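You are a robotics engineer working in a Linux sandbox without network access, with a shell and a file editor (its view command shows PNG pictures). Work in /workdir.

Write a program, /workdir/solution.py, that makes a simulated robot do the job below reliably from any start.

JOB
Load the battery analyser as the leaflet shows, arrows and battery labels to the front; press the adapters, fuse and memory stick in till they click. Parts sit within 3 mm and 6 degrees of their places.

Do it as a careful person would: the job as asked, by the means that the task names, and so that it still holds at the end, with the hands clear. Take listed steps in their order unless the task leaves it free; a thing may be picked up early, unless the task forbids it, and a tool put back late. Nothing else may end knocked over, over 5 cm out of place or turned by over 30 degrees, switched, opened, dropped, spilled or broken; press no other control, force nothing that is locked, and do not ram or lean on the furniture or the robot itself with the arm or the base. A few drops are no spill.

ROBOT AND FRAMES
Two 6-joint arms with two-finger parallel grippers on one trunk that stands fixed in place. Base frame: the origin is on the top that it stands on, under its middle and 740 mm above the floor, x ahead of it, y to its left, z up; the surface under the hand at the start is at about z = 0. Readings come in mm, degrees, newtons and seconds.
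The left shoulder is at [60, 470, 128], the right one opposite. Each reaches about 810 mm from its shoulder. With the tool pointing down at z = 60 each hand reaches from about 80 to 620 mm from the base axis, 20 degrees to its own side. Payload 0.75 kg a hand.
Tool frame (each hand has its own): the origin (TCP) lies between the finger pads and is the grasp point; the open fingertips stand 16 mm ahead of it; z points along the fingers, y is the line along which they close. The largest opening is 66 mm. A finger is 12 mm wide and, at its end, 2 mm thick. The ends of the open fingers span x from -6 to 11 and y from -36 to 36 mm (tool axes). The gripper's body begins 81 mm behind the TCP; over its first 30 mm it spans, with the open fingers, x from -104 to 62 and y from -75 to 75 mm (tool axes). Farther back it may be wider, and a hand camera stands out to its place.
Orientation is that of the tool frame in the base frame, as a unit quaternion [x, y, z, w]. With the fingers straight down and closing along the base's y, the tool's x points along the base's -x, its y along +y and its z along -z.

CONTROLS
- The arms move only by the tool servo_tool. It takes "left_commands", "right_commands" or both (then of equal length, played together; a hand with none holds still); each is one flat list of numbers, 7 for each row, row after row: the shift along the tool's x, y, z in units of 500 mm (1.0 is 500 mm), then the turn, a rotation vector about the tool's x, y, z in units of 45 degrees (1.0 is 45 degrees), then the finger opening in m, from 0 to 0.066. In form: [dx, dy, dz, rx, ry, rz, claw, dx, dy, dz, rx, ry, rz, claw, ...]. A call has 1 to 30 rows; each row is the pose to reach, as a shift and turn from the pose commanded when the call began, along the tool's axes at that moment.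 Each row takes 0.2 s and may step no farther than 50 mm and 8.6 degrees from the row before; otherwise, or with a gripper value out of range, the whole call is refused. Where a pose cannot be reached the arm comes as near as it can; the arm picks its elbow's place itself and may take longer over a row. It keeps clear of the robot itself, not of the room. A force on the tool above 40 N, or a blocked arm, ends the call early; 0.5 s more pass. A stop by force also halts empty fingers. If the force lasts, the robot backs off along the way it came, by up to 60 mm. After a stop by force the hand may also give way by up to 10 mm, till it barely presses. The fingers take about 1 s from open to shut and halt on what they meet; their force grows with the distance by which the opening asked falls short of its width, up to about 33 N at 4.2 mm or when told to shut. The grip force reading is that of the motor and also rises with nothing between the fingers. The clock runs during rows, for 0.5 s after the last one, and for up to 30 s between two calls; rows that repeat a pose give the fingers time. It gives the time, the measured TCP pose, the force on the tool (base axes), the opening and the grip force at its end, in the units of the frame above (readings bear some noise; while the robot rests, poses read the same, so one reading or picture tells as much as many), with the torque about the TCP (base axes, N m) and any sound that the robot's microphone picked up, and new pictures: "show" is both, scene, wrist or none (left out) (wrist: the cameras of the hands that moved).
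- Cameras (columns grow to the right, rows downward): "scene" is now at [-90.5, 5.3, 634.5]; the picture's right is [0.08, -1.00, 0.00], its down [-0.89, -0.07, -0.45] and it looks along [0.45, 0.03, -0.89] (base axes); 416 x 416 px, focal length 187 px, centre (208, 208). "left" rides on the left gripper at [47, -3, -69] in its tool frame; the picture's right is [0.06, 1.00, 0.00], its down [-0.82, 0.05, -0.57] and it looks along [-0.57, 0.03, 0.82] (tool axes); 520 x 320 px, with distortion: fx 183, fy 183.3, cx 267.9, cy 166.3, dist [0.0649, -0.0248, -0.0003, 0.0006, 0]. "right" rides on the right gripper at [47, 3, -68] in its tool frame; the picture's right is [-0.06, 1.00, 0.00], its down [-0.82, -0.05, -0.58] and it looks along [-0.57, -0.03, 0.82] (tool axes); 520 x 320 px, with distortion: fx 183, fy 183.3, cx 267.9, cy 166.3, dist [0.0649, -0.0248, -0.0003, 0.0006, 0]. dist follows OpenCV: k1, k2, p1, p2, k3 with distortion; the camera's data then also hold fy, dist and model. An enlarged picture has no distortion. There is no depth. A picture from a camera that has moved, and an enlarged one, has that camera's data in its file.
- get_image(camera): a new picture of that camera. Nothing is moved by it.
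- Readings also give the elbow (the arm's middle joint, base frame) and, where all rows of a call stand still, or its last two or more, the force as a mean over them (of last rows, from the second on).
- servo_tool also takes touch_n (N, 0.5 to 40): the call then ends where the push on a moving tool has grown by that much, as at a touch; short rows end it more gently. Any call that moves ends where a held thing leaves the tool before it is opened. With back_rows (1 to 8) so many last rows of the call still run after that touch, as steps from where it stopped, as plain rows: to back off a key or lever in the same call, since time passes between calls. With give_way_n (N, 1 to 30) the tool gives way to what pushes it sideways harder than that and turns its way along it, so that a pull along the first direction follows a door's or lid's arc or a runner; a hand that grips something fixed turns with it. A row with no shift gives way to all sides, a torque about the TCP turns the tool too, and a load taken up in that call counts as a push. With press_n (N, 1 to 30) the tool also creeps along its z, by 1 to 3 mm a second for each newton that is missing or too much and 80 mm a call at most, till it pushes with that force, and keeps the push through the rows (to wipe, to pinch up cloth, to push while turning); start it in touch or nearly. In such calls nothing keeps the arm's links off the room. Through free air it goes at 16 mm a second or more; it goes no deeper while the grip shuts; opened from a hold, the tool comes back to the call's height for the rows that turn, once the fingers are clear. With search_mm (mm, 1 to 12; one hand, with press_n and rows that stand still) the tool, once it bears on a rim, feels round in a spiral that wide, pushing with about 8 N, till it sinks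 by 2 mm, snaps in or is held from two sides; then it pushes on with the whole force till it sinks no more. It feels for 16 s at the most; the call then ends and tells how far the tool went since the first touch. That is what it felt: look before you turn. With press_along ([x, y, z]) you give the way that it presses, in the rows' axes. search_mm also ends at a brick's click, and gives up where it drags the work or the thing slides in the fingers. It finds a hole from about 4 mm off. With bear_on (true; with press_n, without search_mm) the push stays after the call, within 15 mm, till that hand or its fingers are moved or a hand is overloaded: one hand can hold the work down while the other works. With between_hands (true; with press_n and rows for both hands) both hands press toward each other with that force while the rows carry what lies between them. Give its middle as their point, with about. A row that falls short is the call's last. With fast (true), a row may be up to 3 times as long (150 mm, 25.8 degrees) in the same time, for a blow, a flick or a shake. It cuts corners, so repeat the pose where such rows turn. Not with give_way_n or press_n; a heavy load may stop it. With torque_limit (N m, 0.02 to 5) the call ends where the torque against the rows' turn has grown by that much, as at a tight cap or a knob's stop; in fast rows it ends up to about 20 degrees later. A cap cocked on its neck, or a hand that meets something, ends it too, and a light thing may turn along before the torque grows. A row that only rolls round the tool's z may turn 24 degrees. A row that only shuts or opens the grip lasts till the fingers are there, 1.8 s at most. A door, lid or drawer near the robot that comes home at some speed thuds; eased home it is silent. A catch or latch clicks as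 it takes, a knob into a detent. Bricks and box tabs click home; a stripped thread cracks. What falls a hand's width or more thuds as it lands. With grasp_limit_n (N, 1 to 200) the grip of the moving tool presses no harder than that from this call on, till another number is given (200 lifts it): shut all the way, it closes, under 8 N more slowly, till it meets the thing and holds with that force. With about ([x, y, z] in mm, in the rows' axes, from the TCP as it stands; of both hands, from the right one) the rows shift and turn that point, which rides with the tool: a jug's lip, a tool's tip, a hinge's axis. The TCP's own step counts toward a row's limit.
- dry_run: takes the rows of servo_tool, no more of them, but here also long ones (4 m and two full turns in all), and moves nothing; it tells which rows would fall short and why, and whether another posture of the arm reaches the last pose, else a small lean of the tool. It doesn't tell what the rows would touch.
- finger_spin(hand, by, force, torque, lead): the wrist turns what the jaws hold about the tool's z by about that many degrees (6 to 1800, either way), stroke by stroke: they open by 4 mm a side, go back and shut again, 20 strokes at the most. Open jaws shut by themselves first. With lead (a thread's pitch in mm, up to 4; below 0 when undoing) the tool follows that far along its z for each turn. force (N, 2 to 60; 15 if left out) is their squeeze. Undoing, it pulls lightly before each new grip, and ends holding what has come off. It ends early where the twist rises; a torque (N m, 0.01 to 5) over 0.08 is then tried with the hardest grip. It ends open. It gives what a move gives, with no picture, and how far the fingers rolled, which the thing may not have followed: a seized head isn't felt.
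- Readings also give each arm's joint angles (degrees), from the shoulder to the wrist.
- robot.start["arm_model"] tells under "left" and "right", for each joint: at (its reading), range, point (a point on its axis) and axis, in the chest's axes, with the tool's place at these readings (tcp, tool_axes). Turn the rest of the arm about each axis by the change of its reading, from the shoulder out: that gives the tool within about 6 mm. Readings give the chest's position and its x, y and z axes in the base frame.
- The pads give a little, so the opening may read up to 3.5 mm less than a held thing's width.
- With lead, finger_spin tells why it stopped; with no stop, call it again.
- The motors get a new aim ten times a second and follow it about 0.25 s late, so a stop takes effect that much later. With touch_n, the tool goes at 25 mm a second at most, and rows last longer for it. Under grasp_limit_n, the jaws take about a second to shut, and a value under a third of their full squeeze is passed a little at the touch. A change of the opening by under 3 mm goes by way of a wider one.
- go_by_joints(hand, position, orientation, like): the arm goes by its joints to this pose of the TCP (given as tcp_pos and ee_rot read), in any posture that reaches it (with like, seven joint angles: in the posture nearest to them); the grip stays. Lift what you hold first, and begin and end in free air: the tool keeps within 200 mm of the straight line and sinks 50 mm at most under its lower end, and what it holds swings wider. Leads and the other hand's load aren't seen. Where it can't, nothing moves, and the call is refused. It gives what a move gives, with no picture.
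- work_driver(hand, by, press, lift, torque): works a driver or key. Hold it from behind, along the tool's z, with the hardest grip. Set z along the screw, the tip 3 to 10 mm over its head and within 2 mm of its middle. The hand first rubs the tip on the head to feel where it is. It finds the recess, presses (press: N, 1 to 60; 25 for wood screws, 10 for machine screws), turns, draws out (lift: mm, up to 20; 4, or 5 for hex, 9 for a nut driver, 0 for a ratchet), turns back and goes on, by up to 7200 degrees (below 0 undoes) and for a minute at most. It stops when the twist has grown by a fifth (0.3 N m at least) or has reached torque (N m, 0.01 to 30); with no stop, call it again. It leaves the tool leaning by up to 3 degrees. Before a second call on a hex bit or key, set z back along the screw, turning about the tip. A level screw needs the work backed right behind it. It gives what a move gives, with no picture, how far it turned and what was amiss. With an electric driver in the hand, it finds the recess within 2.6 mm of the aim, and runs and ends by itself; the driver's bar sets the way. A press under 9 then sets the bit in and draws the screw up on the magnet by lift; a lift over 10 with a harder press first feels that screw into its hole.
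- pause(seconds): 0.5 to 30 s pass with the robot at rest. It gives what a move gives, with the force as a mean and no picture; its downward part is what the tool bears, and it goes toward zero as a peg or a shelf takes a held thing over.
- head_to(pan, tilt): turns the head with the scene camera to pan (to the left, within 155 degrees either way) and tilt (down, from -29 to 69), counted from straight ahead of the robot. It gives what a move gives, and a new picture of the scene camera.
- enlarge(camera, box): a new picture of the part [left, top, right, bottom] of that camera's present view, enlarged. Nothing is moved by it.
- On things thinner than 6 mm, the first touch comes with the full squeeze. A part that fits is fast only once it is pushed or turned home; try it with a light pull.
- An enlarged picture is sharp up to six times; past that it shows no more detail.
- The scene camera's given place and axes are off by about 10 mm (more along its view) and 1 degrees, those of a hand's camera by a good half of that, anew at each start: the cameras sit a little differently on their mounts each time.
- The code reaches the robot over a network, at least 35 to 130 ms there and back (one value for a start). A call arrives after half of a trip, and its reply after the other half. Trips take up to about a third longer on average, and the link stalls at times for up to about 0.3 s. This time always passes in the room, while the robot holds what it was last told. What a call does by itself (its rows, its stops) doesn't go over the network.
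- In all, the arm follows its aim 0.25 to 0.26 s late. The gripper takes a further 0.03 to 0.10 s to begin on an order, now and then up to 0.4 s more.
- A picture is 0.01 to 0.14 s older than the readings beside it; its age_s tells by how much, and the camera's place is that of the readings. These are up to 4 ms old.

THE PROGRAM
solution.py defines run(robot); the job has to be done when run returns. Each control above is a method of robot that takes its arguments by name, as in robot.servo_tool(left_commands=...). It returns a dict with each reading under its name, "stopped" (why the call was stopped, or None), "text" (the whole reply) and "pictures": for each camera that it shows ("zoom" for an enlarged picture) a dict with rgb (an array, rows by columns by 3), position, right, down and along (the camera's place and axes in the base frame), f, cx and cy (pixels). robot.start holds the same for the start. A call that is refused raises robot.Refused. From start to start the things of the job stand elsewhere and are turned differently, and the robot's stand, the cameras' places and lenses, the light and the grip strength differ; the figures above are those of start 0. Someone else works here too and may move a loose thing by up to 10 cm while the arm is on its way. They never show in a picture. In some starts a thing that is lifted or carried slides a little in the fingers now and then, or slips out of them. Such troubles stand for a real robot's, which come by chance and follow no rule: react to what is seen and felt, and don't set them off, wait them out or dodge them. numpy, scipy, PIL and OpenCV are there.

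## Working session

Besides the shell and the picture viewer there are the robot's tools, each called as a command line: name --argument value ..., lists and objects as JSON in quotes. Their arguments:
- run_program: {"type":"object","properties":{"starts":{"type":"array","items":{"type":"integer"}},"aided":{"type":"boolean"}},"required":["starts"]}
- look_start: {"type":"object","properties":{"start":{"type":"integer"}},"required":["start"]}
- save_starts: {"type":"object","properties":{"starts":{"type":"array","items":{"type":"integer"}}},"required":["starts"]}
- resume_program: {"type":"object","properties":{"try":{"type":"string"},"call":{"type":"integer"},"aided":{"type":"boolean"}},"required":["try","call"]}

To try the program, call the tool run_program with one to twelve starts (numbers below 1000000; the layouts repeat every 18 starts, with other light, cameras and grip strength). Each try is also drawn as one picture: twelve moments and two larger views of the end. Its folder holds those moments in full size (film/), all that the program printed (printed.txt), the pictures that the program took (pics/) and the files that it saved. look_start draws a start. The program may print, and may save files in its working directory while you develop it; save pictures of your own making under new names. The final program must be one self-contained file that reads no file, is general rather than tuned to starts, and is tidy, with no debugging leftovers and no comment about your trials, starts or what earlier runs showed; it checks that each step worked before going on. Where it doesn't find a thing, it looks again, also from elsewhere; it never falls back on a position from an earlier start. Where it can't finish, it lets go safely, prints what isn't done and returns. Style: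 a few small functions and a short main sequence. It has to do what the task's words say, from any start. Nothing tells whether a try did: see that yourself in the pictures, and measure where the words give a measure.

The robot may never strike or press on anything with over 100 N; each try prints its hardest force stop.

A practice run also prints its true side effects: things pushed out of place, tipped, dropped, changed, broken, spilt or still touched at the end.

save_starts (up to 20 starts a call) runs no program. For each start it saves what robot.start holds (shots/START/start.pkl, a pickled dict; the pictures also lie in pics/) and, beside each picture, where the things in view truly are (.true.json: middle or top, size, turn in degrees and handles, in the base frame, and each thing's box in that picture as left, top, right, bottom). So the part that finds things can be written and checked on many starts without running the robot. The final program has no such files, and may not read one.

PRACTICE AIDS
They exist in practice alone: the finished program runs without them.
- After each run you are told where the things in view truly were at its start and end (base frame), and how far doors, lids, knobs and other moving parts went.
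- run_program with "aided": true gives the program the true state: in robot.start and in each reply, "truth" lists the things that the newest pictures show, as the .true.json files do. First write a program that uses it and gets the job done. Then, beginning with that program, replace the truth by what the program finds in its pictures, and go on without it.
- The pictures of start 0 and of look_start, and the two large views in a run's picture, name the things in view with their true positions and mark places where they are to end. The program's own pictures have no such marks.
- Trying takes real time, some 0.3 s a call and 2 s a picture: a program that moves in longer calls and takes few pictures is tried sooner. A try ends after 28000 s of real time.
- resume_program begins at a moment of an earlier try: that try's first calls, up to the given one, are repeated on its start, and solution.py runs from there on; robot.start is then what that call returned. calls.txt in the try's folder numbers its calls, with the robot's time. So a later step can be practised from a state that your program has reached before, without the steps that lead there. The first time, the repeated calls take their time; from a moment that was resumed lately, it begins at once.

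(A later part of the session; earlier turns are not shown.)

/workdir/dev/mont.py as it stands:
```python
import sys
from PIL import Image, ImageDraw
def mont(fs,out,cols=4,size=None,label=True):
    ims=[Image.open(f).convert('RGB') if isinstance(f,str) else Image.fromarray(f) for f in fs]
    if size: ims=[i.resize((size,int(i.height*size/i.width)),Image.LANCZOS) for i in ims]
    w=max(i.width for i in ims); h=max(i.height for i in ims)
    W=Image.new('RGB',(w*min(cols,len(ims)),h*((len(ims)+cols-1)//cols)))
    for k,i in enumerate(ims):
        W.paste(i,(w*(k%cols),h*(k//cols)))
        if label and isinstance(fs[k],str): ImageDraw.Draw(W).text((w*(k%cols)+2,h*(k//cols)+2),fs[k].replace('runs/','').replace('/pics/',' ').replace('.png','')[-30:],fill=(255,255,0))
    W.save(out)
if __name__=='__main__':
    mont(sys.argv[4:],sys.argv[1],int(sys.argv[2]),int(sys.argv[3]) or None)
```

```bash
cd /workdir && cat src/c_vision.py src/d_kinematics.py src/e_arm.py
```

```text
# ---------------------------------------------------------------- fitting shapes to pictures

Outline = namedtuple("Outline", "points along out shade weight")
Fit = namedtuple("Fit", "pose quality info")


class View:
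    """A picture and the pose of its camera."""

    def __init__(self, picture, camera):
        self.camera = camera
        self.image = cv2.GaussianBlur(picture["rgb"].astype(np.float32), (0, 0), 0.8)
        self.size = np.array(self.image.shape[1::-1])
        self.focal = np.array([picture["f"], picture.get("fy", picture["f"])])
        self.centre = np.array([picture["cx"], picture["cy"]]) - 0.5
        self.lens = picture.get("dist", (0, 0, 0, 0, 0))

    @property
    def eye(self):
        return self.camera[:3, 3]

    def project(self, points):
        local = apply(inv(self.camera), points)
        xy = np.clip(local[..., :2] / np.maximum(local[..., 2:], 1e-3), -1.8, 1.8)
        r2 = np.minimum((xy ** 2).sum(-1, keepdims=True), 3.0)
        k1, k2, p1, p2, _ = self.lens
        skew = 2 * xy * (xy @ [p2, p1])[..., None] + r2 * [p2, p1]
        return (xy * (1 + k1 * r2 + k2 * r2 * r2) + skew) * self.focal + self.centre

    def ray(self, pixel):
        return self.camera[:3, :3] @ unit(np.r_[(pixel - self.centre) / self.focal, 1])

    def pixels_per_mm(self, point):
        return self.focal[0] / norm(point - self.eye, axis=-1)

    def shows(self, points, solids):
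        pixels = self.project(points)
        shown = ((pixels > 3) & (pixels < self.size - 4)).all(-1) & ((points - self.eye) @ self.camera[:3, 2] > 10)
        shown[shown] = ~hidden(points[shown], self.eye, solids)
        return shown

    def slopes(self, blur):
        """The slopes of the log brightness per channel, across and down, in units of the blur."""
        smooth = cv2.GaussianBlur(np.log(self.image + 15), (0, 0), blur)
        return [slope * blur for slope in np.gradient(smooth, axis=(1, 0))]


def sample(image, pixels):
    pixels = pixels.astype(np.float32)
    return cv2.remap(image, pixels[..., 0], pixels[..., 1], cv2.INTER_LINEAR, borderMode=cv2.BORDER_REPLICATE)


def read_camera(picture):
    camera = pose(picture["position"])
    camera[:3, :3] = Rotation.from_matrix(np.c_[picture["right"], picture["down"], picture["along"]]).as_matrix()
    return camera


def outline(view, shape, others):
    """The edge samples of a shape, given in the world frame, that the view should show."""
    e = shape.edges
    sight = unit(view.eye - e["point"])
    first, second = (sight * e["face"]).sum(1), (sight * e["other"]).sum(1)
    crease = e["crease"] & (first > 0.1) & (second > 0.1)
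    keep = np.where(e["printed"], first > 0.2, crease | (first * second < 0))
    probes = e["point"] + 1.5 * e["face"] * e["printed"][:, None]
    keep[keep] = view.shows(probes[keep], np.concatenate([shape.solids, others]))
    e, sight, crease = e[keep], sight[keep], crease[keep]
    corner = np.where(e["printed"][:, None], e["other"], e["face"] + e["other"])
    across = np.cross(e["along"], sight)
    out = unit(across) * np.sign((across * corner).sum(1))[:, None]
    points = e["point"] + e["radius"][:, None] * (np.where(crease[:, None], unit(corner), out) - corner)
    weight = np.minimum(e["length"] * norm(across, axis=1) * view.pixels_per_mm(points) / 4, 1.5)
    return Outline(points, e["along"], out, np.where(crease, ANY, e["shade"]), weight * np.where(crease, 0.4, 1))


def image_lines(view, line, motion):
    """Pixels, tangents and outward normals of an outline after a motion."""
    pixels, ahead, outside = (view.project(apply(motion, line.points + 0.1 * d)) for d in (0, line.along, line.out))
    tangent = unit(ahead - pixels)
    normal = tangent[:, ::-1] * [1, -1]
    return pixels, tangent, normal * np.sign(((outside - pixels) * normal).sum(1))[:, None]


def contrast(steps, shade):
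    """How strong colour steps are in the sense that the shade asks for."""
    return np.where(shade == ANY, np.sqrt((steps ** 2).mean(-1)), steps.mean(-1) * shade)


def match(view, line, motion, reach):
    """For each sample: pixels to the likeliest edge within reach, trust in it, and pixels per mm of motion."""
    pixels, tangent, normal = image_lines(view, line, motion)
    offsets = span(reach + 2, 1)
    across = pixels[:, None] + offsets[:, None] * normal[:, None]
    profile = np.mean([sample(view.image, across + d * tangent[:, None]) for d in (-1.5, 0, 1.5)], 0)
    step = np.maximum(contrast(profile[:, 2:] - profile[:, :-2], line.shade[:, None]), 0)
    before, here, after = step[:, :-2], step[:, 1:-1], step[:, 2:]
    strength = here / (profile[:, 2:-2].mean(-1) + 15) * ((here >= before) & (here > after) & (here > 2))
    best = np.arange(len(pixels)), (np.sqrt(strength) * np.exp(-0.5 * (offsets[2:-2] / reach) ** 2)).argmax(1)
    bend = np.minimum(before[best] - 2 * here[best] + after[best], -1e-6)
    offset = offsets[2:-2][best[1]] + np.clip(0.5 * (before[best] - after[best]) / bend, -0.5, 0.5)
    points = apply(motion, line.points)
    rates = np.stack([((view.project(points + 0.1 * axis) - pixels) * normal).sum(1) / 0.1 for axis in (X, Y, Z)], 1)
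    return offset, np.minimum(strength[best] / 0.15, 1) * line.weight, rates, points


def fit(views, shape, T, pivot, sigma, others, start=np.zeros(6), reaches=(8, 5, 3, 2, 2)):
    """Refines the pose T of a shape on the views' edges. Sigma is its doubt, in the pivot's frame."""
    prior, total = np.diag(1 / np.asarray(sigma, float) ** 2), np.array(start, float)
    for n, reach in enumerate(reaches):
        if n % 2 == 0:
            drawn = about(pivot, total)
            lines = [(view, outline(view, moved(drawn @ T, shape), others)) for view in views]
            lines = [(view, line) for view, line in lines if len(line.points) > 3]
            if not lines:
                return Fit(T, 0.0, prior)
        motion = about(pivot, total) @ inv(drawn)
        offset, trust, rates, points = map(np.concatenate, zip(*(match(*each, motion, reach) for each in lines)))
        rates = rates @ pivot[:3, :3]
        J = np.c_[rates, np.radians(np.cross(apply(inv(pivot), points) - total[:3], rates))]
        change = np.zeros(6)
        for scale in reach / np.array([1, 2, 3, 4, 4]):
            weights = trust / (1 + ((offset - J @ change) / scale) ** 2) ** 2 / (2 * scale) ** 2
            info = J.T @ (J * weights[:, None]) + prior
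            change = np.linalg.solve(info, J.T @ (weights * offset) - prior @ total)
        spin = twist(pose(spin=change[3:]) @ pose(spin=total[3:]))[3:]
        total = np.r_[total[:3] + change[:3], spin]
    agreed = (trust * np.exp(-0.5 * (offset - J @ change) ** 2)).sum()
    return Fit(about(pivot, total) @ T, agreed / (sum(line.weight.sum() for _, line in lines) + 2), info)


def edge_scores(view, slopes, line, motions, most=150):
    """How well an outline lies on the picture's edges after each of the motions."""
    if len(line.points) < 4:
        return np.zeros(len(motions))
    line = Outline(*(field[::len(line.points) // most + 1] for field in line))
    normal = image_lines(view, line, pose())[2].astype(np.float32)
    pixels = view.project(apply(motions, line.points))
    steps = sample(slopes[0], pixels) * normal[:, :1] + sample(slopes[1], pixels) * normal[:, 1:]
    return np.clip(contrast(steps, line.shade) / 0.12, -0.3, 1) @ line.weight / line.weight.sum()


def best_apart(scores, places, gap, count):
    """The indices of the highest scores whose places lie at least a gap apart."""
    scores, chosen = scores.copy(), []
    while len(chosen) < count and np.isfinite(scores.max()):
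        chosen.append(scores.argmax())
        scores[norm(places - places[chosen[-1]], axis=1) < gap] = -np.inf
    return chosen


def search(views, shape, T, pivot, sigma, others, twists, blur):
    """Tries all these twists of the pose T and refines the best few."""
    scores = sum(edge_scores(view, view.slopes(blur), outline(view, moved(T, shape), others), about(pivot, twists))
                 for view in views)
    starts = [np.zeros(6)] + [twists[i] for i in best_apart(scores, twists / sigma, 0.8, 3)]
    return max((fit(views, shape, T, pivot, sigma, others, start) for start in starts), key=lambda f: f.quality)


# ---------------------------------------------------------------- the arms' build

SHOULDERS = {"left": np.array([60.0, 470.0, 128.0]), "right": np.array([60.0, -470.0, 128.0])}
UPPER_ARM, FOREARM, HAND = np.array([59.6, 0.0, 300.0]), 300.0, 199.7
JOINT_RANGE = np.array([(-120, 120), (-100, 66), (26, 170), (-120, 120), (20, 122), (-170, 170)]).T
PLAY = np.array([0.21, 0.68, 0.40, 0.12, 0.24, 0.21])     # by how much friction holds a joint behind its aim
OPEN = 66.0
PINCH = pose((3.5, 0, 12))     # where the fingers press, in the tool frame
DOWN = turn(Y, 180)


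def forward(joints):
    """The tool's pose, seen from the shoulder."""
    q = np.moveaxis(joints, -1, 0)
    return (turn(Z, q[0]) @ turn(Y, q[1]) @ pose(UPPER_ARM) @ turn(Y, q[2] - 90) @ pose(FOREARM * X)
            @ turn(X, q[3]) @ turn(Y, q[4]) @ turn(X, q[5]) @ turn(Y, 90) @ pose(HAND * Z))


def backward(T):
    """The joint angles for a tool pose; beyond reach they fall outside JOINT_RANGE."""
    def angle(a, b, opposite):
        return np.degrees(np.arccos(np.clip((a * a + b * b - opposite ** 2) / (2 * a * b), -1, 1)))

    def bearing(y, x):
        return np.degrees(np.arctan2(y, x))

    x, y, z = np.moveaxis(apply(T, -HAND * Z), -1, 0)
    upper, reach, kink = norm(UPPER_ARM), np.sqrt(x * x + y * y + z * z), bearing(UPPER_ARM[0], UPPER_ARM[2])
    waist = bearing(y, x)
    shoulder = bearing(np.hypot(x, y), z) - angle(upper, reach, FOREARM) - kink
    elbow = 180 - angle(upper, FOREARM, reach) + kink
    M = turn(Y, 90 - shoulder - elbow) @ turn(Z, -waist) @ T @ turn(Y, -90)
    return np.stack([waist, shoulder, elbow, bearing(M[..., 1, 0], -M[..., 2, 0]),
                     bearing(np.hypot(M[..., 1, 0], M[..., 2, 0]), M[..., 0, 0]),
                     bearing(M[..., 0, 1], M[..., 0, 2])], -1)


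def joint_room(joints):
    """How far the tightest joint is from the end of its range."""
    return np.minimum(joints - JOINT_RANGE[0], JOINT_RANGE[1] - joints).min(-1)


FINGER = join(wedge(-19.5, (-13.8, 16, 3.5, 17.6), 16, (-1, 9, 0, 1.55), DARK, gap=5.0),
              wedge(-45, (-30, 26, 5, 27), -19.5, (-15, 17, 2.8, 18.4)),
              wedge(-73, (-24, 20, 4, 28), -45, (-30, 26, 4, 28)))
PALM = join(box(-2, 0, 44, 150, -97, -73), box(-13, 0, 50, 44, -200, -73, gap=12.0),
            box(-86, 0, 48, 48, -137, -96), box(41, 0, 42, 18, -86, -68))


def fingers(opening):
    finger = moved(pose(Y * opening / 2), FINGER)
    return join(finger, moved(np.diag([1.0, -1, 1, 1]), finger))


def gripper_points(opening):
    """Points round the gripper, the farther out the less exactly that piece's place is known."""
    skin = join(fingers(opening), PALM).skin
    return skin[:, :3] + skin[:, 3:] * np.minimum(0.5 + 0.06 * (16 - skin[:, 2:3]), 6)


# ---------------------------------------------------------------- moving an arm

class Arm:
    """One arm, with a model of how its true pose differs from its readings."""

    def __init__(self, robot, side, base):
        self.robot, self.side = robot, side
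        self.guess = np.r_[base + SHOULDERS[side], np.zeros(6)]
        self.model = self.guess       # the shoulder's place and the joints' offsets
        self.trim = np.zeros(6)       # what the last picture added to these offsets
        self.fixes = []
        self.lag = np.zeros(6)        # the joints' aims less their readings
        self.opening = OPEN
        self.held, self.grip = None, None     # the part in the fingers and its pose in the tool frame
        self.read(robot.start)
        self.mount = inv(pose(SHOULDERS[side]) @ forward(self.joints)) @ read_camera(robot.start["pictures"][side])

    def read(self, reply):
        spin = Rotation.from_quat(reply[self.side + "_ee_rot"]).as_rotvec(degrees=True)
        self.joints = backward(pose(reply[self.side + "_tcp_pos"] - SHOULDERS[self.side], spin))
        self.width = reply[self.side + "_grip_width"]

    def tool_at(self, joints):
        return pose(self.model[:3]) @ forward(joints + self.model[3:] + self.trim)

    @property
    def tool(self):
        return self.tool_at(self.joints)

    def solve(self, tool):
        return backward(pose(-self.model[:3]) @ tool) - self.model[3:] - self.trim

    def learn(self, tool, info):
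        """Takes in a measured pose of the tool."""
        doubt = inv(info + 1e-4 * np.eye(6)) + np.diag([1, 1, 1, 0.2, 0.2, 0.2])
        self.fixes.append((self.joints, tool, np.linalg.cholesky(inv(doubt)).T))
        joints, tools, weights = map(np.array, zip(*self.fixes))

        def misfit(model):
            errors = twist(inv(pose(model[:3]) @ forward(joints + model[3:])) @ tools)
            return np.r_[(weights @ errors[..., None]).ravel(), (model - self.guess) / [12, 12, 2, 1, 1, 1, 4, 4, 4]]

        self.model = least_squares(misfit, self.model, loss="soft_l1").x
        self.trim = self.trim + self.solve(tool) - self.joints

    def picture(self):
        return View(self.robot.get_image(camera=self.side)["pictures"][self.side], self.tool @ self.mount)

    def play(self, path, **options):
        """Sends joint angles as one call's rows, each aimed ahead by the play of the joints that move."""
        start, lag, aims = self.joints, self.lag, []
        for step, joints in zip(np.diff([start, *path], axis=0), path):
            lag = np.where(np.abs(step) > 0.015, np.sign(step) * PLAY, lag)
            aims.append(joints + lag)
        rows = twist(inv(forward(start + self.lag)) @ forward(np.array(aims))) / [500, 500, 500, 45, 45, 45]
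        rows = np.c_[rows, np.full(len(rows), self.opening / 1000)]
        reply = self.robot.servo_tool(**{self.side + "_commands": rows.ravel().tolist()}, **options)
        self.read(reply)
        if not reply["stopped"]:
            lag = np.clip(aims[-1] - self.joints, -1.1 * PLAY, 1.1 * PLAY)
        self.lag = lag
        return reply

    def follow(self, path):
        """Goes along joint angles through free air."""
        for first in range(0, len(path), 24):
            piece = list(path[first:first + 24])
            reply = self.play(piece + piece[-1:])
            if reply["stopped"]:
                raise Setback(f"the {self.side} arm was stopped: {reply['stopped']}")

    def line(self, target, step):
        """The joint angles along a straight way to a tool pose."""
        start = self.tool
        way = twist(inv(start) @ target)
        count = int(max(norm(way[:3]) / step, norm(way[3:]) / 5)) + 1
        shares = np.arange(1, count + 1)[:, None] / count
        path = self.solve(start @ pose(shares * way[:3], shares * way[3:]))
        if joint_room(path).min() < -4:
            raise Setback(f"the {self.side} arm cannot reach")
        return path

    def go(self, target, step=12.0, within=np.inf):
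        """Goes straight to a tool pose, and corrects till the readings are near enough to it."""
        for _ in range(4):
            self.follow(self.line(target, step))
            if distance(self.tool, target) < within:
                break

    def set_fingers(self, opening):
        self.opening = opening
        return self.play([self.joints] * 3)


def distance(a, b, lever=30.0):
    """How far two poses are apart, with their angle counted at a lever."""
    error = twist(inv(a) @ b)
    return np.hypot(norm(error[..., :3], axis=-1), lever * np.radians(norm(error[..., 3:], axis=-1)))
```

```bash
cd /workdir && cat src/f_bench.py src/h_plan.py src/i_handling.py
```

```text
# ---------------------------------------------------------------- the bench and what is seen on it

class Bench:
    """The robot's arms and head, and where everything is believed to be."""

    def __init__(self, robot):
        self.robot = robot
        self.parts = leaflet_steps()
        self.world = pose()       # from the base frame, as the scene camera has it, to the world frame
        self.furniture = NOTHING
        self.arms = [Arm(robot, side, np.zeros(3)) for side in SHOULDERS]
        self.overview = None

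    def things(self, but=None):
        """The solids of the parts that stand somewhere."""
        held = [arm.held for arm in self.arms]
        return np.concatenate([NOTHING] + [part.shape.solids @ inv(part.pose) for part in self.parts
                                           if part.pose is not None and part is not but and part not in held])

    def obstacles(self, but=None):
        return np.concatenate([ANALYSER.solids, GROUND, self.furniture, self.things(but)])

    def screens(self, but=None):
        """All that may hide something from a camera, save the analyser."""
        solids = [self.things(but)]
        for arm in self.arms:
            solids.append(np.concatenate([fingers(arm.width).solids, PALM.solids[:3]]) @ inv(arm.tool))
            if arm.held not in (None, but):
                solids.append(arm.held.shape.solids @ inv(arm.tool @ arm.grip))
        return np.concatenate(solids)

    def zoom(self, point, half=35):
        """An enlarged picture of the scene camera round a point."""
        corner = np.clip(self.overview.project(point) - half, 0, self.overview.size - 2 * half).astype(int)
        reply = self.robot.enlarge(camera="scene", box=np.r_[corner, corner + 2 * half].tolist())
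        return View(reply["pictures"]["zoom"], self.overview.camera)

    def look(self, arm):
        """A picture of a hand's camera; where it shows the analyser, the arm's model is set right by it."""
        view, tool, screens = arm.picture(), arm.tool, self.screens()
        known = len(arm.fixes) >= 3
        sigma = np.array([4, 4, 4, 1.5, 1.5, 1.5] if known else [25, 25, 25, 6, 6, 6])
        swings = np.pad(grid(*[span(3 if known else 12, 0.75)] * 2), ((0, 0), (3, 1)))
        found = search([view], ANALYSER, pose(), view.camera, sigma, screens, swings, 2.0)
        if found.quality > 0.45:
            found = fit([view], ANALYSER, found.pose, tool, sigma, screens, reaches=(2,))
            view.camera = inv(found.pose) @ view.camera
            arm.learn(inv(found.pose) @ tool, found.info - np.diag(1 / sigma ** 2))
        return view


def park(bench, arm):
    travel(bench, arm, arm.solve(pose(arm.guess[:3] + [270, -np.sign(SHOULDERS[arm.side][1]) * 50, 150]) @ DOWN))


def find_analyser(bench):
    """Places the scene camera, and roughly the arms, in the world frame."""
    picture = bench.robot.head_to(pan=0, tilt=55)["pictures"]["scene"]
    bench.overview = View(picture, read_camera(picture))
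    middle, sigma = pose((300, 0, 0)), np.array([150, 150, 15, 1.5, 1.5, 4])
    shifts = np.pad(grid(span(170, 5), span(150, 5)), ((0, 0), (0, 4)))
    view = bench.zoom(middle[:3, 3], 100)
    found = search([view], ANALYSER, middle, middle, sigma, NOTHING, shifts, 2.0)
    views = [bench.zoom(apply(found.pose, (0, y, 40)), 50) for y in (40, -220)]
    found = fit(views, ANALYSER, found.pose, found.pose, sigma, NOTHING)
    if found.quality < 0.5:
        raise Setback("the analyser is not found")
    base = -found.pose[:3, 3] * [1, 1, 0]
    bench.overview.camera = inv(found.pose) @ bench.overview.camera
    for arm in bench.arms:
        arm.model = arm.guess = arm.guess + np.r_[base, np.zeros(6)]
    stand = pose((160, 0, 0))
    shifts = np.pad(grid(span(60, 4), span(80, 4)), ((0, 0), (0, 4)))
    leaflet = search([bench.overview], LEAFLET, stand, stand, [40, 50, 0.1, 0.1, 0.1, 5], ANALYSER.solids, shifts, 1.2)
    posts = [box(*base[:2], 50, 50, 0, 700), box(*base[:2], 100, 100, 0, 30)]
    posts += [box(*arm.guess[:2] - [50, 0], 320, 220, 0, 140) for arm in bench.arms]
    bench.furniture = join(moved(leaflet.pose, LEAFLET), *posts).solids


def find_camera_mount(arm):
    """Measures where a hand's camera sits, from the fingers in its picture."""
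    views = [arm.picture()]
    reply = arm.robot.enlarge(camera=arm.side, box=[150, 70, 390, 218])
    views.append(View(reply["pictures"]["zoom"], arm.mount))
    views[0].camera = arm.mount
    shape, sigma = fingers(arm.width), np.array([8, 8, 8, 0.6, 0.6, 0.6])
    shifts = np.pad(grid(span(15, 1.5), span(15, 1.5), span(12, 3)), ((0, 0), (0, 3)))
    found = search(views[:1], shape, pose(), PINCH, sigma, NOTHING, shifts, 2.0)
    found = fit(views, shape, pose(), PINCH, sigma, NOTHING, twist(inv(PINCH) @ found.pose @ PINCH))
    if found.quality < 0.4:
        raise Setback(f"the {arm.side} fingers are not made out")
    arm.mount = inv(found.pose) @ arm.mount


def calibrate(bench, arm):
    """Looks at the analyser from a few poses, to learn how the arm is off."""
    side = np.sign(SHOULDERS[arm.side][1])
    for y, z, lean, roll in ((170, 210, 0, 0), (110, 180, 15, 70), (170, 180, 10, -70), (100, 200, 30, -90)):
        tool = pose((-40, side * y, z)) @ turn(X, -side * lean) @ turn(Z, side * roll) @ DOWN
        if joint_room(arm.solve(tool)) > 0:
            travel(bench, arm, arm.solve(tool))
            bench.look(arm)
    if len(arm.fixes) < 2:
        raise Setback(f"the {arm.side} camera does not make out the analyser")
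    park(bench, arm)


# ---------------------------------------------------------------- planning

BACK_OFF = pose(-45 * Z)      # from a grasp to where the hand waits, in the tool frame
Move = namedtuple("Move", "arm grasp width seat")


def carried_points(arm):
    points = gripper_points(arm.width)[::2]
    return points if arm.held is None else np.vstack([points, apply(arm.grip, arm.held.shape.skin[::3, :3])])


def travel(bench, arm, joints):
    """Goes by the joints, in the lowest arc that keeps well clear of everything."""
    start, points, obstacles = arm.joints, carried_points(arm), bench.obstacles()
    shares = np.linspace(0, 1, 61)[:, None]
    best = None
    for arc in (0, 3, 6, 10, 15, 22, 30):
        dense = start + (joints - start) * (3 - 2 * shares) * shares ** 2
        dense[:, 1] -= arc * np.sin(np.pi * shares[:, 0]) ** 0.8
        tools = arm.tool_at(dense)
        way = np.r_[0, np.cumsum(distance(tools[:-1], tools[1:], 240))]
        marks = np.linspace(0, way[-1], int(way[-1] / 24) + 2)
        path = np.stack([np.interp(marks, way, angles) for angles in dense.T], 1)
        gaps = np.array([clearance(apply(tool, points), obstacles) for tool in arm.tool_at(path)])
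        wanted = np.minimum(25, np.minimum(gaps[0] + 0.2 * marks, gaps[-1] + 0.2 * (way[-1] - marks)))
        lack = (wanted - gaps).max()
        if best is None or lack < best[0]:
            best = lack, gaps[1:-1].min(initial=np.inf), path
        if lack < 3:
            break
    if best[1] < 0:
        raise Setback(f"the {arm.side} arm finds no free way")
    arm.follow(best[2][1:])
    if way[-1] > 100:
        arm.trim = np.zeros(6)


def grasps(part):
    """Tool poses in the part's frame, the widths they close on and how good they are (low is good)."""
    rows = grid((0, 1), span(180, 5)[1:], (0, 180), (0, 3.5, 6))
    wide, lean, flip, inset = rows.T
    height = np.where(np.abs(lean) <= 135, part.size[2] - min(10, 0.29 * part.size[2] + 1.5), part.size[2] / 2 + 4)
    leaning = pose(np.outer(height, Z), np.where(wide[:, None], Y, X) * lean[:, None])
    tools = leaning @ turn(Z, flip + 90 * (1 - wide)) @ DOWN @ pose(np.outer(-inset, Z)) @ inv(PINCH)
    return tools, part.size[wide.astype(int)], wide + inset / 3


def jaw_gap(width):
    return min(width + 14, OPEN)


def reach_costs(arm, tools):
    """How awkward it is to take or leave a part with the tool at these poses."""
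    costs = np.full(len(tools), np.inf)
    lean = np.degrees(np.arccos(np.clip(-tools[:, 2, 2], -1, 1)))
    fair = lean < 62
    room = np.min([joint_room(arm.solve(T)) for T in (tools[fair], tools[fair] @ BACK_OFF, pose(40 * Z) @ tools[fair])], 0)
    costs[fair] = np.where(room > 0, (lean[fair] / 30) ** 2 + 3 * np.exp(-np.abs(room) / 8), np.inf)
    return costs


def room_for(tool, points, obstacles):
    """The clearance of the open gripper at a grasp and on its way there."""
    return min(clearance(apply(tool @ pose(-back * Z), points), obstacles) for back in (0, 15, 30, 45))


def first_move(bench, part, seats, tolls):
    """The first pick and place of the cheapest way from where the part is, by way of the seats, to a goal."""
    tools, widths, flaws = grasps(part)
    points = {width: gripper_points(jaw_gap(width)) for width in set(widths)}
    obstacles = bench.obstacles(but=part)
    places = [part.pose] + [each.pose for each in seats]
    costs = np.array([np.concatenate([reach_costs(arm, T @ tools) + flaws / 2 for arm in bench.arms]) for T in places])
    tolls, checked = np.r_[np.inf, tolls], set()
    while True:
        rest = [np.where(tolls == 0, 0, np.inf)]
        for _ in range(3):
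            onward = (costs + rest[-1][:, None]).min(0)
            rest.append(np.minimum(rest[-1], (costs + onward).min(1) + tolls))
        here, steps = 0, []
        while not steps or tolls[here] > 0:
            totals = costs[here] + costs + rest.pop()[:, None]
            there, choice = np.unravel_index(totals.argmin(), totals.shape)
            if np.isinf(totals[there, choice]):
                return None
            steps += [(here, choice), (there, choice)]
            here = there
        fresh = [step for step in steps if step not in checked]
        if not fresh:
            (there, choice), count = steps[1], len(tools)
            return Move(bench.arms[choice // count], tools[choice % count], widths[choice % count], seats[there - 1])
        place, choice = fresh[0]
        g = choice % len(tools)
        gap = room_for(places[place] @ tools[g], points[widths[g]], obstacles)
        for same in (g, g + len(tools)):
            costs[place, same] += np.inf if gap < 0 else 0.5 * np.exp(-gap / 2)
            checked.add((place, same))


def plan(bench, part):
    goals = [part.goal] + [part.goal._replace(pose=part.goal.pose @ turn(Z, 180))] * part.reversible
    move = first_move(bench, part, goals, [0] * len(goals))
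    if move is None:
        raise Setback("no grasp leads to its place")
    return move


# ---------------------------------------------------------------- picking and placing

def look_at(bench, arm, part):
    """Refines a standing part's pose in the hand camera's picture."""
    view, pivot = bench.look(arm), pose((part.pose @ part.middle)[:3, 3])
    shifts = np.insert(grid(span(12, 1.5), span(12, 1.5), span(8, 4)), [2, 2, 2], 0, axis=1)
    screens = np.concatenate([ANALYSER.solids, bench.screens(but=part)])
    found = search([view], part.shape, part.pose, pivot, np.array([6, 6, 2, 3, 3, 6]), screens, shifts, 1.5)
    if found.quality < 0.4:
        raise Setback("it is not where it was seen")
    part.pose = found.pose


def pick(bench, part, move):
    arm = move.arm
    arm.opening = OPEN
    travel(bench, arm, arm.solve(part.pose @ move.grasp @ BACK_OFF))
    look_at(bench, arm, part)
    arm.opening = jaw_gap(move.width)
    arm.go(part.pose @ move.grasp @ pose(-22 * Z), within=1.0)
    look_at(bench, arm, part)
    arm.go(part.pose @ move.grasp, step=6.0, within=1.0)
    arm.set_fingers(0.0)
    if not move.width - 5 < arm.width < move.width + 2:
        raise Setback("the fingers did not close on it")
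    arm.held, arm.grip = part, inv(move.grasp)
    arm.go(pose(40 * Z) @ arm.tool, step=8.0)


def look_in_hand(bench, arm):
    """Measures how the part sits in the fingers."""
    part, view = arm.held, bench.look(arm)
    tool = arm.tool
    views = [view, bench.zoom((tool @ arm.grip @ part.middle)[:3, 3])]
    slides = np.insert(grid(span(9, 1.5), span(12, 1.5), span(16, 4)), [1, 2, 3], 0, axis=1)
    screens = np.concatenate([ANALYSER.solids, bench.screens(but=part)])
    sigma = np.array([4, 0.7, 4, 1.5, 8, 1.5])
    found = search(views, part.shape, tool @ arm.grip, tool @ PINCH, sigma, screens, slides, 1.5)
    if found.quality < 0.35:
        raise Setback("it is not made out in the fingers")
    arm.grip = inv(tool) @ found.pose


def line_up(bench, arm, seat):
    """Brings the part's foot just over the mouth of its seat."""
    def above(gap):
        return pose(Z * (seat.mouth - seat.pose[2, 3] + gap)) @ seat.pose

    travel(bench, arm, arm.solve(above(25) @ inv(arm.grip)))
    look_in_hand(bench, arm)
    for _ in range(4):
        arm.go(above(5) @ inv(arm.grip), step=6.0, within=0.6)
        look_in_hand(bench, arm)
        if distance(arm.tool @ arm.grip, above(5)) < 0.9:
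            break


def place(bench, part, move):
    arm, seat = move.arm, move.seat
    line_up(bench, arm, seat)
    arm.play(arm.line(pose(-3 * Z) @ seat.pose @ inv(arm.grip), 2.0), touch_n=10)
    arm.play([arm.joints] * 10, press_n=20 if seat.clicks else 5, press_along=(-arm.tool[2, :3]).tolist())
    arm.set_fingers(jaw_gap(move.width))
    part.pose, arm.held = arm.tool @ arm.grip, None
    arm.go(arm.tool @ BACK_OFF)
```

```bash
cd /workdir && cat dev/dbg.py dev/run_exp1.py dev/lib.py dev/show.py; ls runs; cat view/truth.txt | head -80
```

```text
# ================= debugging wrappers (never part of the final program)
import pickle, time, traceback
np.set_printoptions(precision=2, suppress=True, linewidth=200)
LOG = []
class Spy:
    def __init__(s, robot): s.r = robot; s.start = robot.start; s.Refused = robot.Refused; s.n = 0; s.truth = {}; s.last = None; s.note(robot.start)
    def note(s, reply):
        s.fresh = {t['name']: t for t in reply.get('truth') or []}; s.truth.update(s.fresh)
    def __getattr__(s, name):
        def call(**kw):
            s.n += 1
            try: reply = getattr(s.r, name)(**kw)
            except s.r.Refused as e:
                print('REFUSED', s.n, name, e); raise
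            s.note(reply); s.last = reply
            LOG.append((name, kw, reply))
            if name == 'servo_tool':
                side = 'left' if 'left_commands' in kw else 'right'
                extra = [l for l in reply['text'].split('\n') if not l.startswith(('time_s', 'left', 'right', 'chest', 'head', 'truth'))]
                opts = {k: v for k, v in kw.items() if 'commands' not in k and k != 'press_along'}
                if opts or extra or reply['stopped']:
                    print(f'   #{s.n}', side, opts, 'F', reply[side + '_force'], 'w', reply[side + '_grip_width'], reply['stopped'], extra)
            return reply
        return call
def true_pose(spy, name):
    t = spy.truth[name]; a = spy.truth['battery analyser']['centre']
    return pose(np.array(t['centre']) - [a[0], a[1], 0], Z * (t['yaw'] + 90))
def tell(spy, part, T):
    s = f'{twist(T @ part.middle)}'
    if part.name in spy.fresh: s += f" true {twist(true_pose(spy, part.name))[[0, 1, 2, 5]]} tilt {spy.truth[part.name]['tilt']}"
    return s
QUAL = []
_search = search
def search(views, shape, T, pivot, sigma, others, twists, blur):
    f = _search(views, shape, T, pivot, sigma, others, twists, blur); QUAL.append(round(f.quality, 2))
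    FITS.append((SPY.n, [(v.n, v.camera.copy()) for v in views], shape, T, f.pose, f.quality, others, pivot, sigma))
    return f
FITS = []
_vinit = View.__init__
def _vi(self, picture, camera): _vinit(self, picture, camera); self.n = SPY.n
View.__init__ = _vi
def wrap(name, after, before=None):
    inner = globals()[name]
    def outer(*a, **k):
        if before: before(*a)
        QUAL.clear(); out = inner(*a, **k); after(out, *a); return out
    globals()[name] = outer
wrap('look_at', lambda o, b, arm, part, *r: print(f' #{SPY.n} look_at', QUAL, tell(SPY, part, part.pose)))
wrap('look_in_hand', lambda o, b, arm, *r: print(f' #{SPY.n} in_hand', QUAL, tell(SPY, arm.held, arm.tool @ arm.grip)))
wrap('plan', lambda m, b, part: print(f'#{SPY.n} PLAN', part.name, m.arm.side, 'w', m.width, 'tool z', (part.pose @ m.grasp)[:3, 2], 'x', (part.pose @ m.grasp)[:3, 0], '->', twist(m.seat.pose), 'z', (m.seat.pose @ m.grasp)[:3, 2], 'q', m.arm.solve(m.seat.pose @ m.grasp).round()))
wrap('calibrate', lambda o, b, arm: print(f'#{SPY.n} calibrate', arm.side, QUAL, arm.model, twist(arm.mount)))
wrap('find_camera_mount', lambda o, arm: print(f'#{SPY.n} mount', QUAL))
wrap('find_analyser', lambda o, b: print(f'#{SPY.n} analyser', QUAL, b.arms[0].guess[:3] - SHOULDERS['left']))
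_go = Arm.go
def _g(self, target, step=12.0, within=np.inf):
    n = SPY.n; _go(self, target, step, within)
    if within < 9: print(f'   #{SPY.n} go', SPY.n - n, twist(pose(-target[:3, 3]) @ self.tool @ inv(target) @ pose(target[:3, 3])))
Arm.go = _g
_play = Arm.play
PLAYS = []
def _p(self, path, **o):
    a = (self.side, self.joints.copy(), self.lag.copy(), np.array(path), o); r = _play(self, path, **o); PLAYS.append((SPY.n, *a, self.joints.copy(), r['stopped']))
    if o and self.held: print('      part at', twist(self.tool @ self.grip))
    return r
Arm.play = _p
def dump():
    pickle.dump(dict(log=LOG, fits=[(n, v, tuple(s), *r) for n, v, s, *r in FITS], plays=PLAYS), open('data.pkl', 'wb'))
def run(robot):
    global SPY
    SPY = robot = Spy(robot)
    try:
        bench = Bench(robot)
        bench.furniture = box(300, 0, 600, 800, 0, 150).solids
        for arm in bench.arms: park(bench, arm); find_camera_mount(arm)
        find_analyser(bench)
        for part in bench.parts: part.pose = true_pose(robot, part.name) @ inv(part.middle)
        for arm in bench.arms: calibrate(bench, arm)
        last = None
        for part in bench.parts:
            try:
                move = plan(bench, part)
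                if last not in (None, move.arm): park(bench, last)
                last = move.arm
                pick(bench, part, move); place(bench, part, move)
                bench.look(last); print(' END', tell(robot, part, part.pose))
            except Setback as e:
                print('SETBACK', part.name, e)
                if last: last.set_fingers(OPEN); last.held = None; last.go(pose(40 * Z) @ last.tool)
        park(bench, last)
    except Exception: traceback.print_exc(file=__import__('sys').stdout)
    dump(); print('\n' * 30)
import glob,sys,pickle,time,json,os
sys.path.insert(0,'/workdir/dev')
from mont import mont
for _f in sorted(glob.glob('/workdir/src/[a-y]_*.py')): exec(compile(open(_f).read(),_f,'exec'))
np.set_printoptions(precision=2,suppress=True,linewidth=200)
def draw(view,shape,others=NOTHING,scale=2,img=None,col=(0,255,0),gamma=.7):
    if img is None: img=cv2.resize((255*(view.image/255.)**gamma).astype('uint8'),None,fx=scale,fy=scale,interpolation=cv2.INTER_CUBIC)
    line=outline(view,shape,others)
    if len(line.points)>0:
        off,tr,_,_=match(view,line,pose(),3)
        for p,o,w in zip(view.project(line.points),off,tr/line.weight):
            cv2.circle(img,tuple(np.round(((p+.5)*scale-.5)*16).astype(int)),14,col if abs(o)<1 and w>.3 else (255,0,255),-1,cv2.LINE_AA,4)
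    return img
def crop(img,view,P,half,scale):
    u,v=(view.project(np.array(P,float))*scale).astype(int); h=int(half*view.pixels_per_mm(np.array(P,float))*scale)
    pad=np.pad(img,((h+2000,h+2000),(h+2000,h+2000),(0,0))) if not(h<u<img.shape[1]-h and h<v<img.shape[0]-h) else None
    if pad is None: return img[v-h:v+h,u-h:u+h]
    u=int(np.clip(u,-2000,img.shape[1]+1999)); v=int(np.clip(v,-2000,img.shape[0]+1999))
    return pad[v+2000:v+2000+2*h,u+2000:u+2000+2*h].copy()
exec(open('/workdir/dev/lib.py').read())
# show.py run n1 n2 ... : crops of the part fits made at these calls
D=pickle.load(open(sys.argv[1]+'/data.pkl','rb')); LOG=D['log']; ims=[]
def pic(n):
    P=LOG[n-1][2]['pictures']; return P.get('zoom') or list(P.values())[0]
for n,vs,shape,T0,T,q,others,pivot,sigma in D['fits']:
    shape=Shape(*shape)
    if str(n) in sys.argv[2:] and len(shape.solids)<5:
        for k,cam in vs:
            v=View(pic(k),cam); c=apply(T,shape.skin[:,:3]).mean(0); half=np.ptp(shape.skin[:,:3],axis=0).max()*.75
            sc=max(1,int(round(200/(half*v.pixels_per_mm(c)))))
            im=draw(v,moved(T,shape),others,scale=sc)
            im=cv2.resize(crop(im,v,c,half,sc),(400,400)); cv2.putText(im,f'{n} q{q:.2f}',(5,15),0,.5,(255,255,0)); ims.append(im)
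mont(ims,'view/a.png',4)
002_start1
003_start2
004_start0
004_start1
004_start1000
004_start13
004_start14
004_start16
004_start17
004_start18
004_start3
004_start4
004_start5
004_start8
005_start3
006_start10
006_start5
007_start10
007_start4
008_start10
009_start10
009_start3
010_start10
analyser board
   0 [317.0, 1.0, 12.0] [740.0, 240.0, 24.0] -90.0 0 [0.0, 24.0] {}
   1 [267.0, 51.0, 12.0] [740.0, 240.0, 24.0] -90.0 0 [0.0, 24.0] {}
   2 [367.0, 51.0, 12.0] [740.0, 240.0, 24.0] -90.0 0 [0.0, 24.0] {}
   3 [317.0, 1.0, 12.0] [740.0, 240.0, 24.0] -90.0 0 [0.0, 24.0] {}
   4 [217.0, 1.0, 12.0] [740.0, 240.0, 24.0] -90.0 0 [0.0, 24.0] {}
   5 [317.0, 1.0, 12.0] [740.0, 240.0, 24.0] -90.0 0 [0.0, 24.0] {}
   6 [317.0, 51.0, 12.0] [740.0, 240.0, 24.0] -90.0 0 [0.0, 24.0] {}
   7 [317.0, 1.0, 12.0] [740.0, 240.0, 24.0] -90.0 0 [0.0, 24.0] {}
   8 [317.0, 51.0, 12.0] [740.0, 240.0, 24.0] -90.0 0 [0.0, 24.0] {}
   9 [317.0, 1.0, 12.0] [740.0, 240.0, 24.0] -90.0 0 [0.0, 24.0] {}
   10 [317.0, 1.0, 12.0] [740.0, 240.0, 24.0] -90.0 0 [0.0, 24.0] {}
   11 [267.0, 51.0, 12.0] [740.0, 240.0, 24.0] -90.0 0 [0.0, 24.0] {}
   12 [317.0, 1.0, 12.0] [740.0, 240.0, 24.0] -90.0 0 [0.0, 24.0] {}
   13 [367.0, 51.0, 12.0] [740.0, 240.0, 24.0] -90.0 0 [0.0, 24.0] {}
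   14 [367.0, 51.0, 12.0] [740.0, 240.0, 24.0] -90.0 0 [0.0, 24.0] {}
   15 [217.0, 1.0, 12.0] [740.0, 240.0, 24.0] -90.0 0 [0.0, 24.0] {}
   16 [217.0, 1.0, 12.0] [740.0, 240.0, 24.0] -90.0 0 [0.0, 24.0] {}
   17 [217.0, 1.0, 12.0] [740.0, 240.0, 24.0] -90.0 0 [0.0, 24.0] {}
analyser leaflet
   0 [556.0, 27.0, 133.0] [420.0, 193.0, 265.0] -92.0 0 [0.0, 265.0] {}
   1 [522.0, 32.0, 133.0] [420.0, 193.0, 265.0] -92.0 0 [0.0, 265.0] {}
   2 [612.0, 33.0, 133.0] [420.0, 193.0, 265.0] -89.0 0 [0.0, 265.0] {}
   3 [560.0, -2.0, 133.0] [420.0, 193.0, 265.0] -88.0 0 [0.0, 265.0] {}
   4 [469.0, -33.0, 133.0] [420.0, 193.0, 265.0] -88.0 0 [0.0, 265.0] {}
   5 [573.0, 25.0, 133.0] [420.0, 193.0, 265.0] -91.0 0 [0.0, 265.0] {}
   6 [568.0, 34.0, 133.0] [420.0, 193.0, 265.0] -87.0 0 [0.0, 265.0] {}
   7 [569.0, 1.0, 133.0] [420.0, 193.0, 265.0] -89.0 0 [0.0, 265.0] {}
   8 [557.0, 51.0, 133.0] [420.0, 193.0, 265.0] -90.0 0 [0.0, 265.0] {}
   9 [571.0, 27.0, 133.0] [420.0, 193.0, 265.0] -91.0 0 [0.0, 265.0] {}
   10 [576.0, -23.0, 133.0] [420.0, 193.0, 265.0] -92.0 0 [0.0, 265.0] {}
   11 [507.0, 35.0, 133.0] [420.0, 193.0, 265.0] -91.0 0 [0.0, 265.0] {}
   12 [578.0, -1.0, 133.0] [420.0, 193.0, 265.0] -91.0 0 [0.0, 265.0] {}
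   13 [613.0, 76.0, 133.0] [420.0, 193.0, 265.0] -91.0 0 [0.0, 265.0] {}
   14 [610.0, 45.0, 133.0] [420.0, 193.0, 265.0] -90.0 0 [0.0, 265.0] {}
   15 [476.0, 22.0, 133.0] [420.0, 193.0, 265.0] -92.0 0 [0.0, 265.0] {}
   16 [465.0, 5.0, 133.0] [420.0, 193.0, 265.0] -90.0 0 [0.0, 265.0] {}
   17 [464.0, -27.0, 133.0] [420.0, 193.0, 265.0] -94.0 0 [0.0, 265.0] {}
battery analyser
   0 [317.0, 1.0, 40.0] [330.0, 150.0, 63.0] -90.0 0 [8.0, 71.0] {}
   1 [267.0, 51.0, 40.0] [330.0, 150.0, 63.0] -90.0 0 [8.0, 71.0] {}
   2 [367.0, 51.0, 40.0] [330.0, 150.0, 63.0] -90.0 0 [8.0, 71.0] {}
   3 [317.0, 1.0, 40.0] [330.0, 150.0, 63.0] -90.0 0 [8.0, 71.0] {}
   4 [217.0, 1.0, 40.0] [330.0, 150.0, 63.0] -90.0 0 [8.0, 71.0] {}
   5 [317.0, 1.0, 40.0] [330.0, 150.0, 63.0] -90.0 0 [8.0, 71.0] {}
   6 [317.0, 51.0, 40.0] [330.0, 150.0, 63.0] -90.0 0 [8.0, 71.0] {}
   7 [317.0, 1.0, 40.0] [330.0, 150.0, 63.0] -90.0 0 [8.0, 71.0] {}
   8 [317.0, 51.0, 40.0] [330.0, 150.0, 63.0] -90.0 0 [8.0, 71.0] {}
   9 [317.0, 1.0, 40.0] [330.0, 150.0, 63.0] -90.0 0 [8.0, 71.0] {}
   10 [317.0, 1.0, 40.0] [330.0, 150.0, 63.0] -90.0 0 [8.0, 71.0] {}
   11 [267.0, 51.0, 40.0] [330.0, 150.0, 63.0] -90.0 0 [8.0, 71.0] {}
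   12 [317.0, 1.0, 40.0] [330.0, 150.0, 63.0] -90.0 0 [8.0, 71.0] {}
   13 [367.0, 51.0, 40.0] [330.0, 150.0, 63.0] -90.0 0 [8.0, 71.0] {}
   14 [367.0, 51.0, 40.0] [330.0, 150.0, 63.0] -90.0 0 [8.0, 71.0] {}
   15 [217.0, 1.0, 40.0] [330.0, 150.0, 63.0] -90.0 0 [8.0, 71.0] {}
   16 [217.0, 1.0, 40.0] [330.0, 150.0, 63.0] -90.0 0 [8.0, 71.0] {}
   17 [217.0, 1.0, 40.0] [330.0, 150.0, 63.0] -90.0 0 [8.0, 71.0] {}
black battery
   0 [242.0, -319.0, 41.0] [50.0, 6.0, 66.0] -90.0 0 [8.0, 74.0] {}
   1 [192.0, -269.0, 41.0] [50.0, 6.0, 66.0] -90.0 0 [8.0, 74.0] {}
   2 [292.0, -269.0, 41.0] [50.0, 6.0, 66.0] -90.0 0 [8.0, 74.0] {}
   3 [242.0, -319.0, 41.0] [50.0, 6.0, 66.0] -90.0 0 [8.0, 74.0] {}
   4 [142.0, -319.0, 41.0] [50.0, 6.0, 66.0] -90.0 0 [8.0, 74.0] {}
   5 [242.0, -319.0, 41.0] [50.0, 6.0, 66.0] -90.0 0 [8.0, 74.0] {}
   6 [242.0, -269.0, 41.0] [50.0, 6.0, 66.0] -90.0 0 [8.0, 74.0] {}
   7 [242.0, -319.0, 41.0] [50.0, 6.0, 66.0] -90.0 0 [8.0, 74.0] {}
   8 [242.0, -269.0, 41.0] [50.0, 6.0, 66.0] -90.0 0 [8.0, 74.0] {}
   9 [242.0, -319.0, 41.0] [50.0, 6.0, 66.0] -90.0 0 [8.0, 74.0] {}
   10 [242.0, -319.0, 41.0] [50.0, 6.0, 66.0] -90.0 0 [8.0, 74.0] {}
   11 [192.0, -269.0, 41.0] [50.0, 6.0, 66.0] -90.0 0 [8.0, 74.0] {}
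   12 [242.0, -319.0, 41.0] [50.0, 6.0, 66.0] -90.0 0 [8.0, 74.0] {}
   13 [292.0, -269.0, 41.0] [50.0, 6.0, 66.0] -90.0 0 [8.0, 74.0] {}
   14 [292.0, -269.0, 41.0] [50.0, 6.0, 66.0] -90.0 0 [8.0, 74.0] {}
   15 [142.0, -319.0, 41.0] [50.0, 6.0, 66.0] -90.0 0 [8.0, 74.0] {}
   16 [142.0, -319.0, 41.0] [50.0, 6.0, 66.0] -90.0 0 [8.0, 74.0] {}
   17 [142.0, -319.0, 41.0] [50.0, 6.0, 66.0] -90.0 0 [8.0, 74.0] {}
blade fuse
   0 [464.0, -331.0, 5.0] [29.0, 9.0, 28.0] -92.0 90 [0.0, 9.0] {}
   1 [423.0, -340.0, 14.0] [29.0, 9.0, 28.0] -161.0 0 [0.0, 28.0] {}
   2 [160.0, -18.0, 14.0] [29.0, 9.0, 28.0] 135.0 0 [0.0, 28.0] {}
```

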